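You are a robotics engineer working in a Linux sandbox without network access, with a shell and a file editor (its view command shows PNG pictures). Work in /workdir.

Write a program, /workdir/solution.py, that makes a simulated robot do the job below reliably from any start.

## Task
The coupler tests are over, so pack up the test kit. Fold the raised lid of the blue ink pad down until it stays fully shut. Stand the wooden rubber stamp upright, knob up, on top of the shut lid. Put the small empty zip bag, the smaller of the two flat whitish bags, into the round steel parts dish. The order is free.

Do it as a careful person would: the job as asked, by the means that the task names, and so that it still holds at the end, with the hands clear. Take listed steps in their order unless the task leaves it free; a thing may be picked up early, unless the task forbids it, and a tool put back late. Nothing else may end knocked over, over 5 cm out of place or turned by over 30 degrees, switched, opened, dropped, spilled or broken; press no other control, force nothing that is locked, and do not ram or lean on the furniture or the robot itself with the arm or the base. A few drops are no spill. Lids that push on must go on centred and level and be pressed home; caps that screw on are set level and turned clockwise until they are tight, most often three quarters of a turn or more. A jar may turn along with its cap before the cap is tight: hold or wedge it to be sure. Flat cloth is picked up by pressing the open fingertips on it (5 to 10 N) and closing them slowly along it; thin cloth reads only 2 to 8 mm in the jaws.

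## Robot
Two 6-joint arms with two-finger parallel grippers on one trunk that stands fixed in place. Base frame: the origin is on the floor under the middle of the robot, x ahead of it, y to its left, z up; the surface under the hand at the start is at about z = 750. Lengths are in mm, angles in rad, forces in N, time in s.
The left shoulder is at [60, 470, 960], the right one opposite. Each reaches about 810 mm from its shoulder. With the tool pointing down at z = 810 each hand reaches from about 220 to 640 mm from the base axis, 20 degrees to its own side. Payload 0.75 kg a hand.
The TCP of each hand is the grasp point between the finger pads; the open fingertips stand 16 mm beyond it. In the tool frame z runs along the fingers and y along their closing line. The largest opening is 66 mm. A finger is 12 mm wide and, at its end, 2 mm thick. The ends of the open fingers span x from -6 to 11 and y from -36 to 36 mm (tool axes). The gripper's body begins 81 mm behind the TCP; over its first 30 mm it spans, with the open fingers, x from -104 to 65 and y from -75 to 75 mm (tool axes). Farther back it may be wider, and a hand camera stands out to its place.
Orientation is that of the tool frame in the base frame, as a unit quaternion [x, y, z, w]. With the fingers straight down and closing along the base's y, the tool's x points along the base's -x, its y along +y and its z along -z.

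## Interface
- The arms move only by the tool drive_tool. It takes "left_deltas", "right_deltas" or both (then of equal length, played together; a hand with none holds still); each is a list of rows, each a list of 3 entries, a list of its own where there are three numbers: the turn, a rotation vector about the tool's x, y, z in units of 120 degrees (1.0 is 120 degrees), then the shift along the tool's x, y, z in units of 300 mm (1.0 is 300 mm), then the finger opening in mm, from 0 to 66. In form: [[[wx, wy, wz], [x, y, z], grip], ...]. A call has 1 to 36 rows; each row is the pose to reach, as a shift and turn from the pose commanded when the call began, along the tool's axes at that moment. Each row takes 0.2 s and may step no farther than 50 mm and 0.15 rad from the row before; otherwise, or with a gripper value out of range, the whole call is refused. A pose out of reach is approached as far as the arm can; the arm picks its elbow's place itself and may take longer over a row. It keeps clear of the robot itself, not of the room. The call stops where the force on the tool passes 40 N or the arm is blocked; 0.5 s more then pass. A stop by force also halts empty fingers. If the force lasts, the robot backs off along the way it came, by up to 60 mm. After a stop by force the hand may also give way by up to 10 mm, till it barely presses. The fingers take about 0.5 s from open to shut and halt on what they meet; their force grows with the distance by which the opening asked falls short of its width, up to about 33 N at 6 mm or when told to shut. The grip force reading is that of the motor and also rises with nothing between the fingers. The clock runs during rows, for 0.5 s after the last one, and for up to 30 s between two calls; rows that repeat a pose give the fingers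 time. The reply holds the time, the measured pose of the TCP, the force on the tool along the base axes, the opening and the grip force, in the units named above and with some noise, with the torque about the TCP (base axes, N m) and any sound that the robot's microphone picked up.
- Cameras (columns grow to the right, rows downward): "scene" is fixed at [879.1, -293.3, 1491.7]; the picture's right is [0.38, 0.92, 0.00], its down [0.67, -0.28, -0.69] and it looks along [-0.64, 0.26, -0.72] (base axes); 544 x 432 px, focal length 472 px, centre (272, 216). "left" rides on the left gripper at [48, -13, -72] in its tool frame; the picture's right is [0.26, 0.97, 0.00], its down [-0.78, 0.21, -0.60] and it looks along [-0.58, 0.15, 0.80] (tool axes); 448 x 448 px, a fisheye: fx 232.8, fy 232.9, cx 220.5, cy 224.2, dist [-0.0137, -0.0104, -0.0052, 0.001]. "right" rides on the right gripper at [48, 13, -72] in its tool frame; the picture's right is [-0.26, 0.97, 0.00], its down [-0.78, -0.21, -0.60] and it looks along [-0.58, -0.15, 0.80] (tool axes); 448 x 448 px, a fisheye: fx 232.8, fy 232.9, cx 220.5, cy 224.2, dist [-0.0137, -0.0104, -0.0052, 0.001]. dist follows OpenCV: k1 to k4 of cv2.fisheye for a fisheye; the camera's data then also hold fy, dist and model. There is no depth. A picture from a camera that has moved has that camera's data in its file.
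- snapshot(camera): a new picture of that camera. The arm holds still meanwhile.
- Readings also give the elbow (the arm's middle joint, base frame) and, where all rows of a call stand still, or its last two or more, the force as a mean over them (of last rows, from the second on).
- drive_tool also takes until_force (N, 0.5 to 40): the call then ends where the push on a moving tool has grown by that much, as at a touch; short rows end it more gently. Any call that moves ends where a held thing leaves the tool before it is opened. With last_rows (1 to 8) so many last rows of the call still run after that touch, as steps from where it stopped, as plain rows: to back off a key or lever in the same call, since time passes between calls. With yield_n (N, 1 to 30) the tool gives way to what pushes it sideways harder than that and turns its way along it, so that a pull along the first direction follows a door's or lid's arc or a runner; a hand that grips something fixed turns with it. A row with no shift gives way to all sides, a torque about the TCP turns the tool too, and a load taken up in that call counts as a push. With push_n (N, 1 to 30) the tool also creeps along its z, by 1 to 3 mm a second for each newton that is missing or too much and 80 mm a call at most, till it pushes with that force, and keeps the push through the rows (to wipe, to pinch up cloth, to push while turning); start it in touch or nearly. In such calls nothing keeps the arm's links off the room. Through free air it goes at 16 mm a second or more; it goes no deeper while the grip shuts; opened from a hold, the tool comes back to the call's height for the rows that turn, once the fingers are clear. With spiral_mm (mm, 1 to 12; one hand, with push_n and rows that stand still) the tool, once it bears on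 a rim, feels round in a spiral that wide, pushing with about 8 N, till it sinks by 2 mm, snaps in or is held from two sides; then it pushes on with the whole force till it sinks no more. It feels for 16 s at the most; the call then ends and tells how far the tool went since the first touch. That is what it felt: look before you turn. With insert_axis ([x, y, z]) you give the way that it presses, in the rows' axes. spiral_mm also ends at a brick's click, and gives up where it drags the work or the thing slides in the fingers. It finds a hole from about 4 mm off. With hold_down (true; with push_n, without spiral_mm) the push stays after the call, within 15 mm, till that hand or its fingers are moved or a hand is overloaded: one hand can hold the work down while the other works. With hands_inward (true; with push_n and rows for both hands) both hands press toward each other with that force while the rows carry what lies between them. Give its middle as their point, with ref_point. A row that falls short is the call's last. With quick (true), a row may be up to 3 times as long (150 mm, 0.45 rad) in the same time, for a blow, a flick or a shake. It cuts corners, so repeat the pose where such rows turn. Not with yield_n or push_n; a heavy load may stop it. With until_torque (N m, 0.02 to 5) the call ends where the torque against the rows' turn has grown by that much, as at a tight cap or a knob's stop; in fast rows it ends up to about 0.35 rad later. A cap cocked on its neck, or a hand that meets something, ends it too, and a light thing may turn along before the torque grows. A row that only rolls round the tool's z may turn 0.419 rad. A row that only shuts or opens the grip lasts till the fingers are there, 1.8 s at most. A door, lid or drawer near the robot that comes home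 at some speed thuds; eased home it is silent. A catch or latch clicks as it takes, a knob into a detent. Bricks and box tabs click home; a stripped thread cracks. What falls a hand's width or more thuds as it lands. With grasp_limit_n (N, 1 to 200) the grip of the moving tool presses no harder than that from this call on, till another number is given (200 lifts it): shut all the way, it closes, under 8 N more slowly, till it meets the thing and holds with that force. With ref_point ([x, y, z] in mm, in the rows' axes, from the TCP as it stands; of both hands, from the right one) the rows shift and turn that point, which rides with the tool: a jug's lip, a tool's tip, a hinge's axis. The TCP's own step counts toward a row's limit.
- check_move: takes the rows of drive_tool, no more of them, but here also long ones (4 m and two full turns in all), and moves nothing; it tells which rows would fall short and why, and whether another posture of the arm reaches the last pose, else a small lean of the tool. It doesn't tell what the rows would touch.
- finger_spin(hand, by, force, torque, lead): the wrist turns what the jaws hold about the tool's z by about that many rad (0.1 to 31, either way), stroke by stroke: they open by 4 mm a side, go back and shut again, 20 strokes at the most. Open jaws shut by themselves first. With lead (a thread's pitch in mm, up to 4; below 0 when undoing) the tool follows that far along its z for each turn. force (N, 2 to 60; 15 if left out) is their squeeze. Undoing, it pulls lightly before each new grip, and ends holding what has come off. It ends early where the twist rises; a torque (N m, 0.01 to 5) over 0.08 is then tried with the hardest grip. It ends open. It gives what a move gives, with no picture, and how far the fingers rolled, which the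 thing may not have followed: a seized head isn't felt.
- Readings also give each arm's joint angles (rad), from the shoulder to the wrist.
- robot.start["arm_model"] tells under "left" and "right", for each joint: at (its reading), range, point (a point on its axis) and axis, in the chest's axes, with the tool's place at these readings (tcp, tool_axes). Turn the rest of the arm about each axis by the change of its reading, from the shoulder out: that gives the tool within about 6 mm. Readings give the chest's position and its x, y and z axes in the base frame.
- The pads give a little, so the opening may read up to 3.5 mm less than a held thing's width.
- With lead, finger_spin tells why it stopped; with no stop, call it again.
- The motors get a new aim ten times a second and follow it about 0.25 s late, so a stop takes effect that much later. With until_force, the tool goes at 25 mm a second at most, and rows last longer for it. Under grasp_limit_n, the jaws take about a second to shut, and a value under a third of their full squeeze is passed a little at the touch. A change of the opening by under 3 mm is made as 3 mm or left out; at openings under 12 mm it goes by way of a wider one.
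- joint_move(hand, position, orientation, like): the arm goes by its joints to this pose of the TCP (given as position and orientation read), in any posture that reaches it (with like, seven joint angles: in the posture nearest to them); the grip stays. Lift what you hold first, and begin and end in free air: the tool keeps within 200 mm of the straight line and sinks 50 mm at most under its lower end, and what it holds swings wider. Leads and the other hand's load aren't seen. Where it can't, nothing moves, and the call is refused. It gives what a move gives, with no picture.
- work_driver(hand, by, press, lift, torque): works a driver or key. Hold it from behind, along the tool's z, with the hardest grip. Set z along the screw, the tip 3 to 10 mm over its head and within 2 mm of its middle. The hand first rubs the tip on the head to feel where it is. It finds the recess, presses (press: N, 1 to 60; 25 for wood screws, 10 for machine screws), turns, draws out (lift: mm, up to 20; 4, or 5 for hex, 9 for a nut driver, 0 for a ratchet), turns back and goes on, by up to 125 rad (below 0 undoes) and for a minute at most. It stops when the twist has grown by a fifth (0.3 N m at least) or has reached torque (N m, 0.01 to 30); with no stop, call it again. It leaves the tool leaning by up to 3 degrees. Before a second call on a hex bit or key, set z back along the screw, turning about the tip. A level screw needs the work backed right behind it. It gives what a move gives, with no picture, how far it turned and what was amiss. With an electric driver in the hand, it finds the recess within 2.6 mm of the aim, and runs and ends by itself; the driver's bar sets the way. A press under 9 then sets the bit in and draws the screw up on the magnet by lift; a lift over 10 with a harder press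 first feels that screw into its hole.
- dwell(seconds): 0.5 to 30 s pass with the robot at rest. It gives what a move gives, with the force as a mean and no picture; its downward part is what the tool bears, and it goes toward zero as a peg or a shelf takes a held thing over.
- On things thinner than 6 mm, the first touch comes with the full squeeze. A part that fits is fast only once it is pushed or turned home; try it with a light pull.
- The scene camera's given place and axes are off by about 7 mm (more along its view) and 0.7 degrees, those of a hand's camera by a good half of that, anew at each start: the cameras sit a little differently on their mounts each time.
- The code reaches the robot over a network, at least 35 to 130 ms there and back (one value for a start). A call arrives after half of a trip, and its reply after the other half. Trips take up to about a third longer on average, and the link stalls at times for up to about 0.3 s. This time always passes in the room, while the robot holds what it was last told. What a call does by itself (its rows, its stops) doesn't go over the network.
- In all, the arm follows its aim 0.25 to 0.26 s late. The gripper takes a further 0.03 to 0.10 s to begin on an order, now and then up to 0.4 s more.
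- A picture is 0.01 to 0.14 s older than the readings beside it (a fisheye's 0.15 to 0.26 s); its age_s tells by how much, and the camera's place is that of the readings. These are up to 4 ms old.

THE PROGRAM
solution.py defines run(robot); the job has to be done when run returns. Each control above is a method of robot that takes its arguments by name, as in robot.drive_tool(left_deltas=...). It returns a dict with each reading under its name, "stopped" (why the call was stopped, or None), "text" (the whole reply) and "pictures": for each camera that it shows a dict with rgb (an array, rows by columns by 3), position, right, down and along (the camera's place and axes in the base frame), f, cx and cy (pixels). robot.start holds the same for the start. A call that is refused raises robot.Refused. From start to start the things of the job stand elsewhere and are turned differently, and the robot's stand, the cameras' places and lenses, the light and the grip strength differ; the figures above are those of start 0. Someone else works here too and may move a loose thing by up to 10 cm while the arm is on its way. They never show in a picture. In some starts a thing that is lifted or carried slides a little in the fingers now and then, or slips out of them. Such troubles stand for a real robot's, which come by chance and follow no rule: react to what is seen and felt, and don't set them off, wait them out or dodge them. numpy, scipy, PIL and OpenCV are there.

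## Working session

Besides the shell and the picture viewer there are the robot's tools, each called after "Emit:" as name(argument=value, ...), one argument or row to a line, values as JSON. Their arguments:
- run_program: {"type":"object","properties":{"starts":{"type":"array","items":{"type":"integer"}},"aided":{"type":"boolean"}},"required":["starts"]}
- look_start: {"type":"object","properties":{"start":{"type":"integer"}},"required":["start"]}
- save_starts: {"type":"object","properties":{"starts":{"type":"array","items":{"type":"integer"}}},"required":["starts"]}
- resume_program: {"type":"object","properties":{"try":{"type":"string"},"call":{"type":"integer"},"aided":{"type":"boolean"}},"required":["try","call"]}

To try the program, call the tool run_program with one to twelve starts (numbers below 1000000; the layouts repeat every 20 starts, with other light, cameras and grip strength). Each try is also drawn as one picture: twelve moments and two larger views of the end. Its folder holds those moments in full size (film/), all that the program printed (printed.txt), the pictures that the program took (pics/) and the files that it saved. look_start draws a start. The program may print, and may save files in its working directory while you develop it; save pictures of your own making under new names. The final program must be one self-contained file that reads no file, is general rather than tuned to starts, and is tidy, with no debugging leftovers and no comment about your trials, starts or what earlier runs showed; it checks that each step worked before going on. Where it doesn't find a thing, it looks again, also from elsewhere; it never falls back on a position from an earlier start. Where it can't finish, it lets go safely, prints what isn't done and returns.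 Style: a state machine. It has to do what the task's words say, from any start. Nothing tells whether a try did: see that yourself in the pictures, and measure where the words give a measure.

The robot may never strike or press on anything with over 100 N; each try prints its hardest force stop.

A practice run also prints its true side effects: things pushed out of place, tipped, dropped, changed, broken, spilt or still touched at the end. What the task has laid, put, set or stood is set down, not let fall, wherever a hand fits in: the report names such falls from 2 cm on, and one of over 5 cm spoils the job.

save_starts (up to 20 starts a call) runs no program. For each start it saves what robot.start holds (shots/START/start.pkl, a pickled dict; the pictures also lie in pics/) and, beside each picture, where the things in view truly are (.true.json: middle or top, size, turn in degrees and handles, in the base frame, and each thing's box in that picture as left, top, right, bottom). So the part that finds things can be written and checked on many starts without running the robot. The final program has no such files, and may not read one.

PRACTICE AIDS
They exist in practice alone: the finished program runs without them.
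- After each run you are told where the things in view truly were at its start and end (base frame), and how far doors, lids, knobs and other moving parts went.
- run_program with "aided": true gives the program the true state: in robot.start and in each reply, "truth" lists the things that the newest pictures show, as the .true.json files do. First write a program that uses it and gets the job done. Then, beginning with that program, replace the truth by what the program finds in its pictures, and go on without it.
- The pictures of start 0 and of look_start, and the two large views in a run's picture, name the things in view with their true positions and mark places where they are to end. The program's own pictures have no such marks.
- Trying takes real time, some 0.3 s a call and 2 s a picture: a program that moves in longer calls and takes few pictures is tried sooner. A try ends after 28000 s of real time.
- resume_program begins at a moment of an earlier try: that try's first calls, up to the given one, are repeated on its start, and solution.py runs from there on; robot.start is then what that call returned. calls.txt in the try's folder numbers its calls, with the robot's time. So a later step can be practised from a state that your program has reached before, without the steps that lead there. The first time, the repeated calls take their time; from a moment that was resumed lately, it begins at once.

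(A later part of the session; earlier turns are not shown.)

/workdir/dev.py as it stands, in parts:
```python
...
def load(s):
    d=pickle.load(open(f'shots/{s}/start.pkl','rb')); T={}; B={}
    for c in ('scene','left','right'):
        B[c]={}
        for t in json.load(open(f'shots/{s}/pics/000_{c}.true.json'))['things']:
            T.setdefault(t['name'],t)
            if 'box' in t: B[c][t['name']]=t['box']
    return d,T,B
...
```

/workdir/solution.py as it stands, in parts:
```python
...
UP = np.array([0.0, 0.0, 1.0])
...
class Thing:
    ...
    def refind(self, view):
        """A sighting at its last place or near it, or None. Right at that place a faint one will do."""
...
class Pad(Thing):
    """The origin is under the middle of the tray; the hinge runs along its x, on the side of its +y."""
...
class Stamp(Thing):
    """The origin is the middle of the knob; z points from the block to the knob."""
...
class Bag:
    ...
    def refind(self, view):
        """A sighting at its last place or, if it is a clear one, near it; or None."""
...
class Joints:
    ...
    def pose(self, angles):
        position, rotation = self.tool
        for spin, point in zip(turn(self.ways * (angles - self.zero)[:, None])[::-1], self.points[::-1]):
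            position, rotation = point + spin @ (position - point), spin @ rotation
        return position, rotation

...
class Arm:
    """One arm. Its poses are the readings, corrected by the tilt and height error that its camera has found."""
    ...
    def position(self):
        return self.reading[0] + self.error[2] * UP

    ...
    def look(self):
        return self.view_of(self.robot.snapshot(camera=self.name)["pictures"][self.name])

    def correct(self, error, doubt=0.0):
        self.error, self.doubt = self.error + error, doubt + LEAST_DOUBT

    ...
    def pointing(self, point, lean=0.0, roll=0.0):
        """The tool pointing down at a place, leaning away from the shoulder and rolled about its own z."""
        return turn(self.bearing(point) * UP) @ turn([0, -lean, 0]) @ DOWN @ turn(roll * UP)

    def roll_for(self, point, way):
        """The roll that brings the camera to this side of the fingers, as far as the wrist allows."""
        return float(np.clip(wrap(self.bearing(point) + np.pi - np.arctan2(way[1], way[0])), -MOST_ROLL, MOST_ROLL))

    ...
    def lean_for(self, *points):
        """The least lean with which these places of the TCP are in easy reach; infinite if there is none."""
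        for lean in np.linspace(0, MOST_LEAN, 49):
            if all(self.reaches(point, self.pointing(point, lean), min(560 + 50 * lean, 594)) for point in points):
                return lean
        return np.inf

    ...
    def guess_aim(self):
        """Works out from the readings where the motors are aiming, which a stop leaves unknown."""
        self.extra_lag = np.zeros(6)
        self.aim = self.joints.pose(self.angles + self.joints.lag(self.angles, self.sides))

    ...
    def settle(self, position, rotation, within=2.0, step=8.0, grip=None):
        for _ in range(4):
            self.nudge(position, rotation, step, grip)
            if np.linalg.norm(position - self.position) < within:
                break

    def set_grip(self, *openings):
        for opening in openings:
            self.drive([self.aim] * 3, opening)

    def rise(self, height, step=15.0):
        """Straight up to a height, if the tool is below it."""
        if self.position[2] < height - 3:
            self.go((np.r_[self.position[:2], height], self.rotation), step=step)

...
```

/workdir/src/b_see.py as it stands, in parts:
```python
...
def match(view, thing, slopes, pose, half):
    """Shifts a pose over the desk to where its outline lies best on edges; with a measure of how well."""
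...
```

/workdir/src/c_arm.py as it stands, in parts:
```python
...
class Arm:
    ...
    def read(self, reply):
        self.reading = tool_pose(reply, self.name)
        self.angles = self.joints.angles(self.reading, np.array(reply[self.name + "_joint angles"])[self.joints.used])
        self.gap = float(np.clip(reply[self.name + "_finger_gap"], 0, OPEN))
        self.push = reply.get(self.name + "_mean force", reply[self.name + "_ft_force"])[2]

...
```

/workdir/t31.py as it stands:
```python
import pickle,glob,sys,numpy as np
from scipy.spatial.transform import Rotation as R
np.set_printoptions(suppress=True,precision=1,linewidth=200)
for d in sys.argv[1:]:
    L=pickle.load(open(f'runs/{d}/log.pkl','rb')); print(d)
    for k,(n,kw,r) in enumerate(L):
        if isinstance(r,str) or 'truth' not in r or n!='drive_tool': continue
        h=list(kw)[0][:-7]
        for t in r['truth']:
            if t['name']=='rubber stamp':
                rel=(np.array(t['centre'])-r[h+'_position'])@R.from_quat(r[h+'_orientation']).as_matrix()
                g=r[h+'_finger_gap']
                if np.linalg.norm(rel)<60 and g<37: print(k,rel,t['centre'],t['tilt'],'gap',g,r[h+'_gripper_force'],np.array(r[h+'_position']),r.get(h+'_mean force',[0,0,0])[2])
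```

```bash
cd /workdir && grep -A400 "\*\* fault carry_stamp" runs/022_start34/out.txt | cut -c1-200 | grep -v "miss" | head -75; python3 t31.py 022_start34 | sed -n 4,32p
```

```text
62 ** fault carry_stamp
63     l 20 [340.2   7.6 823. ] gap 21.6 F [-4.3  7.7  5.8]
64     l 3 [340.3   7.6 823.5] gap 65.8 F [-4.3  8.2 -0.6]
65     l 3 [340.2   7.5 823.6] gap 65.8 F [-3.6  6.9 -0.1]
66     l 8 [338.8  13.1 873.4] gap 65.8 F [ 0.9 -2.4 -6.9]
67     l 3 [339.   13.3 875.7] gap 14.8 F [  5.  -10.   -4.9]
67 == recover left
67 == get_clear left
68     l 3 [339.   13.1 878.3] gap 21.8 F [-0.4  0.8 -5.3]
69     l 3 [339.4  13.2 878.8] gap 31.7 F [ 2.8 -5.6 -3.6]
70     l 3 [338.8  13.4 875.8] gap 43.7 F [  8.2 -15.5  -3. ]
71     l 7 [337.4  16.7 909.4] gap 43.7 F [ 1.5 -4.1 -6.8]
71 == choose left
71 == search left
71 == reach_stamp left
72     l 17 [340.5  13.2 930.3] gap 65.8 F [-12.6  19.7  -3.9]
73  > rubber stamp search 0.91 [321.2  27.9 814. ] [38.1  0.   0.   0. ] err [ 0.1 -0.6 -3.2]
73  > rubber stamp refind 0.91 [321.2  27.9 814. ] [38.1  0.   0.   0. ] err [ 0.1 -0.6 -3.2]
73 == approach_knob left
74     l 9 [322.2  25.3 861.2] gap 65.8 F [ 1.6 -2.7  5.3]
75  > rubber stamp refind 0.9 [320.4  29.6 814. ] [38.2  0.   0.   0. ] err [0.8 0.6 0. ]
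76     l 9 [321.5  27.1 811.3] gap 65.8 F [ 1.8 -2.7  5. ]
77  > rubber stamp refind 0.9 [319.6  27.9 814. ] [38.5  0.   0.   0. ] err [-0.6  0.7  2.7]
77 == grip_stamp left
78     l 3 [321.3  27.3 810.9] gap 35.9 F [-0.7  2.2  4. ]
79     l 3 [321.1  27.3 810.6] gap 23.1 F [-2.2  3.6  4.2]
80     l 8 [320.1  27.7 841. ] gap 23.1 F [-0.5  0.1 -8.5]
80 == carry_stamp left
81     l 9 [347.6 130.7 855.4] gap 23.1 F [ 11.2 -13.1  -3.6]
82  > held 0.89 [347.7 131.2 859.5] [48.   1.4  1.6  0. ] moved [ 1.  -0.5  0.7] [-0.5  1.2  1.5]
82  > ink pad refind 0.8 [342.1 134.6 750. ] [151.4   0.    0.    0. ] err [-0.8  0.6 -0.8]
82 == set_stamp left
83     l 6 [342.8 134.5 838.1] gap 23.1 F [ 10.6 -11.1  -4. ]
84  > held 0.9 [344.  134.4 840.3] [47.9  0.7  0.1  0. ] moved [ 0.9 -0.2 -1.2] [-0.2  0.5  0. ]
84  > ink pad search 0.77 [341.8 134.  750. ] [151.4   0.    0.    0. ] err [-1.1  0.6  1.1]
84  > ink pad refind 0.77 [341.8 134.  750. ] [151.4   0.    0.    0. ] err [-1.1  0.6  1.1]
85     l 4 [340.7 133.2 833. ] gap 23.1 F [ 10.1 -11.1  -4. ]
86     l 4 [339.8 134.3 830.4] gap 23.1 F [ 1.2 -2.2  5.1]
87     l 3 [339.9 134.3 829. ] gap 23.1 F [ 1.8 -2.2  6.2]
88     l 3 [340.4 133.9 828.3] gap 23.1 F [-1.9  2.7  7.1]
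89     l 3 [340.7 133.8 827.8] gap 22.9 F [-0.4  1.2  9.9]
90     l 3 [341.1 134.1 826.7] gap 23.4 F [0.5 0.5 9.1]
91     l 3 [340.3 134.7 824.3] gap 31.5 F [ 1.4 -0.5  5.5]
92     l 3 [339.5 135.9 822.6] gap 65.5 F [-2.6  4.1  3.1]
93     l 10 [338.1 136.9 881.9] gap 65.5 F [ 0.2  0.6 -8.9]
93 == check_stamp left
94  > rubber stamp refind 0.91 [340.1 134.5 832. ] [46.9  0.   0.   0. ] err [ 2.2 -1.3 -0.2]
94  > ink pad refind 0.96 [342.5 135.8 750. ] [151.3   0.    0.    0. ] err [-0.3 -0.3  1.2]
94 == choose left
94 == search left
95     l 4 [336.9 138.5 899. ] gap 65.5 F [ 0.3 -0.3 -8. ]
96     l 20 [ 278.8  468.  1000.3] gap 65.5 F [ 2.  -1.  -8.1]
97  > zip bag search none
98     r 23 [ 468.4 -150.6  950.6] gap 66.0 F [-16.6 -13.3  -4. ]
99  > zip bag search 0.55 [ 624.  -103.5  753. ] [6. 0. 0. 0.] err [0. 0. 0.]
100     r 24 [ 280.1 -469.9 1000.7] gap 66.0 F [12.3  0.8  1.6]
101     l 22 [503.  131.9 950.2] gap 65.5 F [-18.5  14.5  -4.9]
102  > zip bag search none
103     l 22 [ 277.8  468.9 1000. ] gap 65.5 F [11.6 -0.9  1.9]
104     r 16 [ 520.4 -379.6  949.6] gap 66.0 F [-16.4  -3.5  -3. ]
105  > zip bag search 0.43 [ 780. -252.  753.] [84.  0.  0.  0.] err [0. 0. 0.]
106     r 20 [321.2 -40.  950.3] gap 66.0 F [-10.3 -17.3  -3.5]
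107  > zip bag search none
108     r 19 [ 297.9 -331.2  950.1] gap 66.0 F [11.1  7.6  0.7]
109  > zip bag search none
110     r 11 [ 279.8 -470.9  999.7] gap 66.0 F [ 2.8  0.8 -8.9]
111     l 21 [318.4 179.4 950.5] gap 65.5 F [-8.6  9.7 -3. ]
112  > zip bag search 0.47 [624.  -94.5 753. ] [12.  0.  0.  0.] err [0. 0. 0.]
112 == reach_bag left
113     l 20 [ 278.6  470.4 1000.6] gap 65.5 F [ 4.4 -0.6 -5.8]
114     r 24 [ 569.5 -139.2  887.3] gap 35.9 F [1.1 0.7 5.3]
115  > zip bag refind 0.73 [619.5 -96.  753. ] [6. 0. 0. 0.] err [0. 0. 0.]
116     r 7 [ 601.9 -108.4  820.4] gap 35.9 F [-20.2 -13.6   1.7]
117  > level [-1.6  1.2 -1.4]
117  > zip bag refind 0.78 [612. -99. 753.] [6. 0. 0. 0.] err [0. 0. 0.]
62 [11.8  2.  16.8] [375.0, -59.0, 817.0] 1 gap 21.6 31.8 [377.6 -65.4 836.4] -7.39
63 [ 9.3  2.8 15.2] [331.0, 16.0, 810.0] 29 gap 21.6 32.0 [340.2   7.6 823. ] 5.82
78 [ 0.7  2.  22.8] [322.0, 28.0, 788.0] 0 gap 35.9 0.1 [321.3  27.3 810.9] 4.05
79 [ 1.4  2.7 22.5] [322.0, 29.0, 788.0] 1 gap 23.1 26.8 [321.1  27.3 810.6] 4.19
80 [ 1.   2.5 21.9] [321.0, 29.0, 819.0] 1 gap 23.1 27.1 [320.1  27.7 841. ] -8.51
81 [ 1.   2.3 22.3] [348.0, 132.0, 833.0] 1 gap 23.1 26.7 [347.6 130.7 855.4] -3.6
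83 [ 1.1  2.  22.1] [344.0, 136.0, 816.0] 2 gap 23.1 26.6 [342.8 134.5 838.1] -3.98
85 [ 1.1  2.5 22. ] [343.0, 135.0, 811.0] 4 gap 23.1 27.0 [340.7 133.2 833. ] -3.95
86 [ 1.1  2.4 21.4] [342.0, 136.0, 809.0] 4 gap 23.1 26.9 [339.8 134.3 830.4] 5.06
87 [ 1.2  2.3 22. ] [342.0, 136.0, 807.0] 4 gap 23.1 26.8 [339.9 134.3 829. ] 6.15
88 [ 1.1  1.5 21.3] [342.0, 135.0, 807.0] 3 gap 23.1 26.9 [340.4 133.9 828.3] 7.12
89 [ 1.3  1.4 20.8] [342.0, 135.0, 807.0] 2 gap 22.9 26.3 [340.7 133.8 827.8] 9.88
90 [ 1.3  0.9 20.7] [342.0, 135.0, 806.0] 1 gap 23.4 8.1 [341.1 134.1 826.7] 9.09
91 [ 0.1  1.1 18.3] [342.0, 135.0, 806.0] 0 gap 31.5 0.0 [340.3 134.7 824.3] 5.51
```

```bash
cd /workdir && grep -A40 "\*\* fault carry_stamp" runs/022_start33/out.txt | cut -c1-200 | grep -v "miss" | head -24; python3 - <<'E'
import pickle
L=pickle.load(open('runs/022_start33/log.pkl','rb'))
s={k:v for k,v in L[0][2].items() if k not in('pictures','truth','text')}
src=''.join(open(f'src/{f}.py').read() for f in('a_geo','b_see','c_arm'))
open('probe_head.py','w').write(src+f'\nSTART={s!r}\n')
E
```

```text
51 ** fault carry_stamp
52     r 11 [405.1 -80.5 814.7] gap 22.0 F [-15.8 -19.5   1. ]
53     r 3 [404.9 -80.3 814.7] gap 66.1 F [-1.3 -1.1 -0.3]
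54     r 3 [404.9 -80.3 814.7] gap 66.1 F [-1.  -0.6 -0.5]
55     r 7 [405.2 -78.4 870.4] gap 66.1 F [-1.5 -1.7 -8.5]
56     r 3 [405.7 -78.  873.9] gap 15.1 F [11.4 14.2 -3.9]
56 == recover right
56 == get_clear right
57     r 3 [405.6 -78.1 874. ] gap 22.1 F [4.2 5.1 0.9]
58     r 3 [405.5 -78.1 873.9] gap 32.2 F [4.  4.9 1. ]
59     r 3 [405.4 -78.2 873.8] gap 44.3 F [4.1 4.7 1. ]
60     r 5 [405.4 -77.  905.7] gap 44.3 F [-1.1 -1.6 -8.7]
60 == choose right
60 == search right
60 == reach_stamp right
61     r 10 [406.2 -78.1 923. ] gap 66.1 F [-1.1 -0.9 -8.2]
62  > rubber stamp search 0.6 [436.9 -31.5 764.5] [142.9  90.    0.    0. ] err [ 2.4 -0.9  1.2]
62  > rubber stamp refind 0.6 [436.9 -31.5 764.5] [142.9  90.    0.    0. ] err [ 2.4 -0.9  1.2]
62 == reach_fallen_stamp right
62 !! the fallen stamp is out of reach
62 == recover right
62 == get_clear right
62 == choose right
62 == search right
```

```bash
cd /workdir && cp probe_head.py solution.py && cat >> solution.py <<'E'
np.set_printoptions(suppress=True,precision=1)
class W:
    def __init__(s,r): s.r=r; s.start=START; s.extra={}
    def drive_tool(s,**k):
        r=s.r.drive_tool(**k,**s.extra); s.last=r
        t=[x for x in r.get('truth',[]) if x['name']=='rubber stamp']
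        print(r['right_position'],r['right_finger_gap'],r['right_gripper_force'],t and (t[0]['centre'],t[0]['tilt']),r['stopped']); return r
    def snapshot(s,**k): return s.r.snapshot(**k)
def run(robot):
    w=W(robot); a=Arm(w,'right'); a.read(robot.dwell(seconds=0.5)); a.grip=66; a.adrift=True; a.guess_aim()
    st=Stamp(Pad()); st.pose=np.array([436.9,-31.5,764.5,np.radians(143),np.pi/2,0,0])
    def grasp():
        k=st.pose[:3]; roll=min((a.roll_for(k,s*st.axis) for s in(-1,1)),key=abs)
        R=a.pointing(k,a.lean_for(k+90*UP),roll); return k-R@np.array([3,0,5.]),R
    for back in(100,50,15):
        p,R=grasp(); a.settle(p-back*R[:,2],R,step=20); s=st.refind(a.look()); print('seen',s.score,s.pose[:3],np.degrees(s.pose[3:6]),np.degrees(s.error[:2]),s.error[2])
        st.pose=s.pose; a.correct(s.error,s.doubt)
    a.settle(*grasp())
    a.set_grip(40)
    w.extra={'grasp_limit_n':1}
    a.set_grip(0,0)
    for h in(15,15,20,20,15): a.rise(a.position[2]+h,5.0)
    a.set_grip(0,0); a.look()
E
```

```text
(no output)
```

Emit:
resume_program(
  try="022_start33",
  call=62,
  aided=true,
)

```text
start 33: the program ran to its end; ended at 140 s after 20 calls; force stops 0; side effects: rubber stamp is still touched; picture: runs/023_start33/film.png
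truly, at the start (base frame, mm): ink pad lid middle [319.0, 158.0, 790.0], turned to 110.5 degrees (shut 0.0, open 178.0); rubber stamp middle [397.0, -80.0, 788.0], turned 149.0 degrees; ink pad middle [294.0, 109.0, 757.0], turned -27.0 degrees; zip bag middle [663.0, -152.0, 754.0], its own corners [[636.0, -129.0, 753.0], [644.0, -181.0, 754.0], [689.0, -174.0, 754.0], [682.0, -123.0, 753.0]], 100% lying open; dish top [369.0, -242.0, 764.0], turned -117.0 degrees; sprue offcut middle [355.0, -244.0, 765.0], turned -82.0 degrees; sprue offcut middle [384.0, -239.0, 765.0], turned -97.0 degrees; steel parts dish middle [369.0, -242.0, 771.0], turned -117.0 degrees; tweezers middle [553.0, 184.0, 757.0], turned -58.0 degrees; tweezers leg middle [555.0, 189.0, 757.0], turned to -0.0 degrees (shut 0.0, open 5.0); black height gauge middle [579.0, -89.0, 763.0], turned -154.0 degrees; scratched height gauge middle [595.0, -31.0, 759.0], turned 180.0 degrees; studded height gauge middle [616.0, -66.0, 759.0], turned -82.0 degrees; grey height gauge middle [636.0, -24.0, 760.0], turned -53.0 degrees; coupler box middle [633.0, 4.0, 754.0], turned -132.0 degrees; plain shank coupler middle [645.0, -58.0, 755.0], turned 84.0 degrees
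truly, at the end (base frame, mm): ink pad lid middle [295.0, 107.0, 766.0], turned to -0.0 degrees (shut 0.0, open 178.0); rubber stamp middle [411.0, -40.0, 806.0], turned 141.0 degrees; ink pad middle [295.0, 107.0, 757.0], turned -27.0 degrees; zip bag middle [663.0, -152.0, 754.0], its own corners [[636.0, -129.0, 753.0], [644.0, -181.0, 754.0], [689.0, -174.0, 754.0], [682.0, -123.0, 753.0]], 100% lying open; dish top [369.0, -242.0, 764.0], turned -117.0 degrees; black height gauge middle [579.0, -89.0, 763.0], turned -154.0 degrees; scratched height gauge middle [595.0, -31.0, 759.0], turned 180.0 degrees; studded height gauge middle [616.0, -66.0, 759.0], turned -82.0 degrees; sprue offcut middle [384.0, -239.0, 765.0], turned -97.0 degrees; steel parts dish middle [369.0, -242.0, 771.0], turned -117.0 degrees; grey height gauge middle [636.0, -24.0, 760.0], turned -53.0 degrees; coupler box middle [633.0, 4.0, 754.0], turned -132.0 degrees; sprue offcut middle [355.0, -244.0, 765.0], turned -82.0 degrees; plain shank coupler middle [645.0, -58.0, 755.0], turned 84.0 degrees; trip pin coupler middle [649.0, -59.0, 758.0], turned -59.0 degrees; trip pin coupler middle [661.0, -69.0, 756.0], turned -153.0 degrees
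truly, parts that move: ink pad lid turns from 0 (shut) to 178 (open) degrees: 110.5 at the start, -0 to 110.5 on the way, -0 at the end; tweezers leg turns from 0 (shut) to 5 (open) degrees: -0 at the start, -0 to -0 on the way, -0 at the end
[430.9, -35.9, 885.4] 66.1 0.0 ([411.0, -56.0, 764.0], 90) None
[431.4, -39.1, 867.9] 66.1 0.0 ([411.0, -56.0, 764.0], 90) None
seen 0.7324943354324635 [444.6 -34.3 764.5] [143.2  90.    0. ] [ 7. -9.] 1.9457577678489826
[436.6, -43.5, 815.7] 66.1 0.0 ([411.0, -56.0, 764.0], 90) None
seen 0.7735770519811405 [436.4 -39.1 764.5] [143.  90.   0.] [0.3 1. ] 0.23939809727162903
[435.1, -42.2, 782.6] 66.1 0.0 ([411.0, -56.0, 764.0], 90) None
seen 0.7490707175258313 [431.9 -42.8 764.5] [142.7  90.    0. ] [0.6 1. ] -0.7760701948085728
[434.3, -40.8, 768.3] 66.1 0.0 ([411.0, -56.0, 764.0], 90) None
[434.0, -40.1, 768.5] 40.0 0.1 ([411.0, -56.0, 764.0], 90) None
[433.9, -39.8, 768.1] 27.5 1.4 ([411.0, -55.0, 764.0], 90) None
[434.0, -39.7, 768.1] 27.5 1.2 ([411.0, -55.0, 764.0], 90) None
[432.8, -40.2, 779.9] 27.5 1.8 ([410.0, -56.0, 771.0], 78) None
[430.8, -40.3, 791.1] 27.5 1.7 ([408.0, -55.0, 777.0], 66) None
[428.5, -40.4, 807.5] 27.5 1.7 ([408.0, -51.0, 786.0], 45) None
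[425.6, -40.9, 822.7] 27.4 1.5 ([412.0, -41.0, 793.0], 12) None
[424.1, -40.3, 833.9] 27.4 1.1 ([410.0, -41.0, 804.0], 12) None
[424.2, -40.0, 834.6] 27.4 1.9 ([410.0, -40.0, 805.0], 12) None
[424.6, -39.7, 835.5] 27.4 1.1 ([411.0, -40.0, 805.0], 12) None
```

```bash
cd /workdir && python3 - <<'E'
import pickle,glob,numpy as np
np.set_printoptions(suppress=True,precision=2,linewidth=170)
for d in sorted(glob.glob('runs/01[2346]_*'))+['runs/022_start32']:
    L=pickle.load(open(d+'/log.pkl','rb'))
    A=np.array([r[h+'_joint angles'] for n,kw,r in L if not isinstance(r,str) and 'left_joint angles' in r for h in('left','right')])
    print(d[5:],'elbow',A[:,3].min(),A[:,3].max(),'j5',np.abs(A[:,4]).max(),'pitch',A[:,5].min(),A[:,5].max(),'roll',np.abs(A[:,6]).max())
L=pickle.load(open('runs/022_start32/log.pkl','rb'))
for k in (63,65,67,68,69,71,76,77,88,93,100,110): print(k,L[k][2].get('right_joint angles'))
E
```

```text
012_start10 elbow 0.813 2.48 j5 2.072 pitch 0.087 1.492 roll 2.058
012_start12 elbow 0.733 2.26 j5 0.147 pitch 0.679 1.719 roll 1.363
012_start3 elbow 0.712 2.445 j5 0.134 pitch 0.436 1.679 roll 2.473
012_start4 elbow 0.695 2.213 j5 0.073 pitch 0.719 1.524 roll 0.88
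012_start5 elbow 0.686 2.224 j5 0.127 pitch 0.67 1.583 roll 0.911
012_start6 elbow 0.771 2.421 j5 0.164 pitch 0.328 1.813 roll 2.665
012_start7 elbow 0.761 2.241 j5 0.07 pitch 0.614 1.648 roll 0.906
012_start8 elbow 0.757 2.492 j5 0.134 pitch 0.487 1.536 roll 2.704
013_start10 elbow 0.819 2.485 j5 0.281 pitch 0.169 1.492 roll 0.899
013_start14 elbow 0.712 2.243 j5 0.11 pitch 0.632 1.463 roll 0.883
013_start4 elbow 0.696 2.218 j5 0.059 pitch 0.602 1.524 roll 0.88
014_start16 elbow 0.682 2.288 j5 0.117 pitch 0.545 1.44 roll 0.764
014_start17 elbow 0.726 2.337 j5 0.124 pitch 0.307 1.539 roll 2.313
014_start18 elbow 0.75 2.412 j5 0.173 pitch 0.592 1.443 roll 2.143
014_start19 elbow 0.74 2.532 j5 0.937 pitch 0.058 1.751 roll 1.44
014_start21 elbow 0.674 2.241 j5 0.101 pitch 0.639 1.745 roll 0.946
014_start22 elbow 0.75 2.257 j5 0.119 pitch 0.672 1.592 roll 1.065
014_start23 elbow 0.724 2.454 j5 0.178 pitch 0.461 1.662 roll 2.473
014_start24 elbow 0.691 2.217 j5 0.073 pitch 0.546 1.679 roll 0.911
014_start25 elbow 0.717 2.225 j5 0.068 pitch 0.62 1.529 roll 0.911
014_start27 elbow 0.744 2.239 j5 0.108 pitch 0.613 1.494 roll 0.918
014_start28 elbow 0.569 2.475 j5 0.124 pitch 0.312 1.681 roll 2.794
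014_start29 elbow 0.728 2.29 j5 0.061 pitch 0.651 1.817 roll 2.531
016_start28 elbow 0.773 2.466 j5 0.099 pitch 0.258 1.681 roll 2.789
016_start29 elbow 0.557 2.217 j5 0.08 pitch 0.703 1.817 roll 2.527
016_start30 elbow 0.819 2.503 j5 0.342 pitch 0.187 1.719 roll 0.935
016_start31 elbow 0.768 2.384 j5 0.41 pitch 0.07 1.744 roll 2.623
022_start32 elbow 0.19 2.655 j5 3.06 pitch -1.395 1.944 roll 3.068
63 [1.187, 0.52, 0.0, 1.367, -0.145, 1.169, -1.874]
65 [1.386, 0.66, 0.0, 1.539, -0.728, 0.956, -1.34]
67 [1.206, 0.475, 0.0, 1.953, -0.473, 0.108, -2.939]
68 [1.279, 0.251, 0.0, 1.922, -0.387, 0.377, -3.025]
69 [1.286, 0.22, 0.0, 1.969, -0.449, 0.377, -3.023]
71 [0.887, -0.108, 0.0, 2.655, -1.691, -0.016, -3.068]
76 [0.89, -0.335, 0.0, 2.562, -3.054, -0.225, -1.702]
77 [0.061, -0.483, 0.0, 2.224, -3.047, -1.356, -3.06]
88 [1.904, -0.354, 0.0, 2.274, -3.06, -1.25, -3.046]
93 [1.175, -0.588, 0.0, 2.421, -3.06, -1.244, -3.025]
100 None
110 [0.616, 1.122, 0.0, 0.714, -3.051, -0.942, -3.061]
```

```bash
cd /workdir && cat > t33.py <<'E'
import pickle,glob,numpy as np,sys,re
from scipy.spatial.transform import Rotation as R
np.set_printoptions(suppress=True,precision=2,linewidth=170)
for d in sorted(sum((glob.glob(f'runs/{p}*') for p in sys.argv[1:]),[])):
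    try: L=pickle.load(open(d+'/log.pkl','rb'))
    except Exception: continue
    S={}
    for l in open(d+'/out.txt'):
        m=re.match(r'(\d+) == (\w+)',l)
        if m: S[int(m[1])]=m[2]
    seen={}
    for k,(n,kw,r) in enumerate(L):
        if n!='drive_tool' or isinstance(r,str): continue
        h=[x for x in kw if x.endswith('_deltas')][0][:-7]; a=r[h+'_joint angles']; st=S[max(j for j in S if j<k)]
        if (a[5]<0.33 or abs(a[4])>0.3) and seen.get(st,(9,))[0]>a[5]:
            seen[st]=(a[5],k,h[0],np.array(r[h+'_position']).round(),'j5',a[4],'lean',round(np.degrees(np.arccos(-R.from_quat(r[h+'_orientation']).as_matrix()[2,2]))))
    for st,v in seen.items(): print(d[5:],st,*v)
E
python3 t33.py 012 013 014 016
```

```text
012_start10 reach_stamp 0.087 56 r [ 391. -190.  859.] j5 -1.738 lean 40
012_start10 recover 0.227 83 r [ 385. -194.  910.] j5 -0.419 lean 39
012_start6 reach_stamp 0.328 49 r [ 401. -161.  798.] j5 0.133 lean 23
013_start10 reach_stamp 0.169 49 r [ 403. -163.  806.] j5 -0.281 lean 30
013_start10 grip_stamp 0.169 51 r [ 404. -162.  806.] j5 -0.265 lean 30
014_start17 reach_stamp 0.307 52 r [ 440. -119.  810.] j5 0.124 lean 29
014_start17 grip_stamp 0.307 54 r [ 442. -120.  810.] j5 0.112 lean 29
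014_start19 reach_stamp 0.061 50 r [ 333. -202.  802.] j5 -0.902 lean 29
014_start19 grip_stamp 0.058 52 r [ 333. -200.  803.] j5 -0.916 lean 29
014_start28 reach_stamp 0.319 58 r [ 316. -115.  805.] j5 0.068 lean 22
014_start28 grip_stamp 0.312 60 r [ 317. -113.  806.] j5 0.079 lean 23
016_start28 approach_knob 0.258 58 r [ 317. -114.  804.] j5 0.087 lean 25
016_start28 grip_stamp 0.258 60 r [ 318. -113.  805.] j5 0.086 lean 25
016_start30 approach_knob 0.199 49 r [ 404. -160.  805.] j5 -0.318 lean 29
016_start30 grip_stamp 0.187 52 r [ 405. -158.  806.] j5 -0.342 lean 30
016_start31 approach_knob 0.072 49 r [ 335. -197.  809.] j5 0.325 lean 29
016_start31 grip_stamp 0.07 51 r [ 334. -197.  809.] j5 0.229 lean 29
```

```bash
cd /workdir && ls && cat build.sh && wc -l src/*.py && cat src/a_geo.py && cat src/c_arm.py
```

```text
G.pkl
__pycache__
build.sh
dev.py
ed.py
mont.py
pcore.py
pics
probe_head.py
rp.py
runs
shots
solution.py
src
src_v1
src_v2
start0
summ.py
t1.py
t10.py
t11.py
t12.py
t13.py
t14.py
t15.py
t16.py
t17.py
t18.py
t19.py
t2.py
t20.py
t21.py
t22.py
t23.py
t24.py
t3.py
t30.py
t31.py
t32.py
t33.py
t4.py
t5.py
t6.py
t7.py
t8.py
t9.py
tiles.py
tr.py
vis.py
xlib.py
#!/bin/sh
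cd /workdir; cat src/a_geo.py src/b_see.py src/c_arm.py src/d_job.py > solution.py
[ "$1" = dev ] && cat src/z_dev.py >> solution.py
[ -n "$2" ] && echo "FAULT='$2'" >> solution.py && cat src/zz_fault.py >> solution.py
python3 -c "import solution" && wc -l solution.py
   47 src/a_geo.py
  591 src/b_see.py
  235 src/c_arm.py
  527 src/d_job.py
   78 src/z_dev.py
   26 src/zz_fault.py
 1504 total
import copy
import math

import cv2
import numpy as np
from scipy import ndimage
from scipy.optimize import least_squares
from scipy.spatial import cKDTree
from scipy.spatial.transform import Rotation

UP = np.array([0.0, 0.0, 1.0])
DESK = 750.0
MAT = 753.0


def unit(v):
    return v / np.linalg.norm(v, axis=-1, keepdims=True)


def turn(vector):
    return Rotation.from_rotvec(vector).as_matrix()


def turn_of(matrix):
    return Rotation.from_matrix(matrix).as_rotvec()


def heading(angle):
    return np.array([np.cos(angle), np.sin(angle), 0.0])


def wrap(angle):
    return (angle + np.pi) % (2 * np.pi) - np.pi


def box(xs, ys, zs):
    return np.array([[x, y, z] for x in xs for y in ys for z in zs], float)


def lathe(profile, sides=24):
    angles = np.arange(sides) * 2 * np.pi / sides
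    return np.array([[r * np.cos(a), r * np.sin(a), z] for r, z in profile for a in angles])


def sample(image, pixels):
    """Bilinear values of an image at an array of pixel places."""
    return ndimage.map_coordinates(image, [pixels[..., 1], pixels[..., 0]], order=1, mode="nearest")


# ---------------------------------------------------------------- arms

OPEN = 66.0
DOWN = np.diag([-1.0, 1.0, -1.0])
WRIST, LEAST_ELBOW, MOST_LEAN, MOST_ROLL = 200.0, 0.25, np.radians(48), np.radians(155)
TRAVEL = DESK + 165
BODY_FRONT = 200.0
FRICTION = 5.5, 8.0
FIRST_DOUBT, LEAST_DOUBT = np.diag([0.05, 0.05, 6.0]) ** 2, np.diag([0.006, 0.006, 1.0]) ** 2


class Setback(Exception):
    """A step did not go as planned."""


def filled(part, count=6):
    """Points all through a convex part."""
    i, j = np.triu_indices(len(part), 1)
    return (part[i] + np.linspace(0, 1, count)[:, None, None] * (part[j] - part[i])).reshape(-1, 3)


def tool_pose(reply, name):
    return np.array(reply[name + "_position"], float), Rotation.from_quat(reply[name + "_orientation"]).as_matrix()


def hand_parts(gap):
    return [finger(part, side, gap) for part in (FINGER_BLADE, FINGER_ROOT) for side in (-1, 1)]


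def line(start, end, step, swing=0.13):
    """Poses in even steps from one pose to another."""
    rotation = turn_of(start[1].T @ end[1])
    count = int(max(np.linalg.norm(end[0] - start[0]) / step, np.linalg.norm(rotation) / swing)) + 1
    return [(start[0] + (end[0] - start[0]) * k / count, start[1] @ turn(rotation * k / count))
            for k in range(1, count + 1)]


class Joints:
    """The chain of an arm: poses from angles and back, and how far the soft joints trail their aims."""

    def __init__(self, start, name):
        model, axes = start["arm_model"][name], np.array(start["chest axes"])
        self.used = np.ptp(model["range"], axis=1) > 0
        self.zero, limits, ways, points = (np.array(model[key])[self.used] for key in ("at", "range", "axis", "point"))
        self.ways, self.points = unit(ways @ axes), start["chest position"] + points @ axes
        self.limits = np.maximum(limits[:, 0], [-4, -4, LEAST_ELBOW, -4, -4, -4]), limits[:, 1]
        self.tool = tool_pose(start, name)

    def pose(self, angles):
        position, rotation = self.tool
        for spin, point in zip(turn(self.ways * (angles - self.zero)[:, None])[::-1], self.points[::-1]):
            position, rotation = point + spin @ (position - point), spin @ rotation
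        return position, rotation

    def angles(self, pose, near):
        def misses(angles):
            position, rotation = self.pose(angles)
            return np.r_[position - pose[0], 300 * (rotation - pose[1]).ravel()]

        return least_squares(misses, np.clip(near, *self.limits), bounds=self.limits, ftol=1e-4, gtol=0.1).x

    def lag(self, angles, sides):
        """The lead that the joints need to keep turning to these sides; the shoulder's grows with its load."""
        reach = apart(self.pose(angles)[0], self.points[1])
        slack = np.array([0.0025, np.interp(reach, [330, 480], [0.014, 0.020]), 0.006, 0.002, 0.003, 0.002])
        return sides * slack - np.eye(6)[1] * np.interp(reach, [330, 480, 620], [0.003, 0.008, 0.020])


class Arm:
    """One arm. Its poses are the readings, corrected by the tilt and height error that its camera has found."""

    def __init__(self, robot, name):
        self.robot, self.name, self.joints = robot, name, Joints(robot.start, name)
        self.shoulder = self.joints.points[1]
        self.home = np.array([280.0, self.shoulder[1], DESK + 250])
        self.error, self.doubt = np.zeros(3), FIRST_DOUBT
        self.mount, self.mount_score = np.zeros(3), 0.0
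        self.sides, self.extra_lag = np.zeros((2, 6))
        self.read(robot.start)
        self.aim, self.grip, self.adrift = self.reading, self.gap, False

    def read(self, reply):
        self.reading = tool_pose(reply, self.name)
        self.angles = self.joints.angles(self.reading, np.array(reply[self.name + "_joint angles"])[self.joints.used])
        self.gap = float(np.clip(reply[self.name + "_finger_gap"], 0, OPEN))
        self.push = reply.get(self.name + "_mean force", reply[self.name + "_ft_force"])[2]

    @property
    def tilt(self):
        return turn([self.error[0], self.error[1], 0])

    @property
    def position(self):
        return self.reading[0] + self.error[2] * UP

    @property
    def rotation(self):
        return self.tilt @ self.reading[1]

    def view_of(self, picture):
        """A picture of this hand's camera, placed by the fingers in it and by the known error."""
        view = View(picture)
        tcp, rotation = self.reading
        if self.gap > 32 and self.mount_score < 0.85:
            mount, score = mount_offset(view, tcp, rotation, self.gap)
            if score > max(self.mount_score, 0.3):
                self.mount, self.mount_score = mount, score
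        view.eye, view.pivot, view.doubt = view.eye + rotation @ self.mount, tcp, self.doubt
        view.hide([part @ rotation.T + tcp for part in hand_parts(self.gap)])
        return view.corrected(self.error)

    def look(self):
        return self.view_of(self.robot.snapshot(camera=self.name)["pictures"][self.name])

    def correct(self, error, doubt=0.0):
        self.error, self.doubt = self.error + error, doubt + LEAST_DOUBT

    def bearing(self, point):
        return np.arctan2(point[1] - self.shoulder[1], point[0] - self.shoulder[0])

    def pointing(self, point, lean=0.0, roll=0.0):
        """The tool pointing down at a place, leaning away from the shoulder and rolled about its own z."""
        return turn(self.bearing(point) * UP) @ turn([0, -lean, 0]) @ DOWN @ turn(roll * UP)

    def roll_for(self, point, way):
        """The roll that brings the camera to this side of the fingers, as far as the wrist allows."""
        return float(np.clip(wrap(self.bearing(point) + np.pi - np.arctan2(way[1], way[0])), -MOST_ROLL, MOST_ROLL))

    def reaches(self, position, rotation, stretch=598.0):
        return np.linalg.norm(position - WRIST * self.tilt.T @ rotation[:, 2] - self.shoulder) < stretch

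    def can_take(self, position, rotation):
        """Whether the joints can bring the tool to a pose."""
        near = np.array([self.bearing(position), 0.2, 1.6, 0.0, 1.2, 0.0])
        near[5] = Rotation.from_matrix(self.pointing(position).T @ rotation).as_euler("XYZ")[2]
        miss = self.joints.pose(self.joints.angles((position, rotation), near))[0] - position
        return self.reaches(position, rotation, 585.0) and np.linalg.norm(miss) < 1

    def lean_for(self, *points):
        """The least lean with which these places of the TCP are in easy reach; infinite if there is none."""
        for lean in np.linspace(0, MOST_LEAN, 49):
            if all(self.reaches(point, self.pointing(point, lean), min(560 + 50 * lean, 594)) for point in points):
                return lean
        return np.inf

    def drive(self, aims, grip=None):
        """Plays a list of aims, given as the readings count."""
        self.grip = self.grip if grip is None else float(grip)
        for first in range(0, len(aims), 36):
            (origin, axes), before = self.aim, self.reading[0]
            rows = [[(turn_of(axes.T @ rotation) / np.radians(120)).tolist(),
                     ((position - origin) @ axes / 300).tolist(), self.grip]
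                    for position, rotation in aims[first:first + 36]]
            reply = self.robot.drive_tool(**{self.name + "_deltas": rows})
            self.read(reply)
            self.aim = aims[first + len(rows) - 1]
            share = min(1.0, np.linalg.norm(self.reading[0] - before) / 500)
            self.doubt = (1 - share) * self.doubt + share * FIRST_DOUBT
            if reply["stopped"] or "out of reach" in reply["text"] or np.linalg.norm(self.aim[0] - self.reading[0]) > 70:
                self.sides, self.adrift = np.zeros(6), True
                self.guess_aim()
                raise Setback(f"the {self.name} arm was stopped: {reply['stopped'] or 'it fell short'}")

    def guess_aim(self):
        """Works out from the readings where the motors are aiming, which a stop leaves unknown."""
        self.extra_lag = np.zeros(6)
        self.aim = self.joints.pose(self.angles + self.joints.lag(self.angles, self.sides))

    def go(self, *poses, step=35.0, grip=None):
        """Straight lines through the given poses. A joint that turns back first has its slack taken up."""
        way = [self.reading]
        for position, rotation in poses:
            way += line(way[-1], (position - self.error[2] * UP, self.tilt.T @ rotation), step)
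        aims, angles = [self.aim], self.angles
        for pose in way[1:]:
            before, angles = angles, self.joints.angles(pose, angles)
            sides = np.where(np.abs(angles - before) > 0.001, np.sign(angles - before), self.sides)
            stops, self.sides = [before] * any(sides != self.sides) + [angles], sides
            for stop in stops:
                aims += line(aims[-1], self.joints.pose(stop + self.joints.lag(stop, sides) + self.extra_lag), 49.0, 0.147)
        self.drive(aims[1:] + [aims[-1]] * 2, grip)
        if self.adrift and np.linalg.norm(self.reading[0] - way[0][0]) > 25:
            self.adrift = False
            self.guess_aim()

    def nudge(self, position, rotation, step=8.0, grip=None):
        """A slow move, which also shows how much more the joints trail than was thought."""
        self.go((position, rotation), step=step, grip=grip)
        lag = self.joints.angles(self.aim, self.angles) - self.angles
        self.extra_lag = np.clip(lag - self.joints.lag(self.angles, self.sides), -0.03, 0.03)

    def settle(self, position, rotation, within=2.0, step=8.0, grip=None):
        for _ in range(4):
            self.nudge(position, rotation, step, grip)
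            if np.linalg.norm(position - self.position) < within:
                break

    def set_grip(self, *openings):
        for opening in openings:
            self.drive([self.aim] * 3, opening)

    def rise(self, height, step=15.0):
        """Straight up to a height, if the tool is below it."""
        if self.position[2] < height - 3:
            self.go((np.r_[self.position[:2], height], self.rotation), step=step)

    def travel(self, point, lean=0.0, roll=0.0, grip=None):
        """Up, across and down to a pose, by a way on which the wrist never passes its end."""
        self.rise(TRAVEL - 15, 25.0)
        _, tip, spin = Rotation.from_matrix(self.pointing(self.position).T @ self.rotation).as_euler("XYZ")
        start, end = (np.r_[place[:2], max(place[2], TRAVEL)] for place in (self.position, point))
        poses, self.extra_lag = [], np.zeros(6)
        for share in np.arange(1, 5) / 4:
            place = start + share * (end - start)
            needed = min(self.lean_for(place), MOST_LEAN)
            poses.append((place, self.pointing(place, max(share * (lean + tip) - tip, needed), spin + share * (roll - spin))))
        self.go(*poses, (point, self.pointing(point, lean, roll)), step=45.0, grip=grip)

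    def park(self):
        if apart(self.position, self.home) > 40 or self.position[2] < TRAVEL:
            self.travel(self.home)

    def touch_down(self, lowest, force):
        """Sinks in small steps until the tool stalls and pushes so much beyond the friction; tells if it did."""
        self.go((self.position - 2.0 * UP, self.rotation))
        limit, stalled = np.clip(self.push, *FRICTION) + force, 0
        while self.position[2] > lowest:
            before = self.position[2]
            self.drive([(self.aim[0] - 2.0 * UP, self.aim[1])] * 3)
            stalled = stalled + 1 if before - self.position[2] < 0.9 else 0
            if self.push > limit + (0 if stalled else 2.5) or stalled > 25:
                return True
        return False
```

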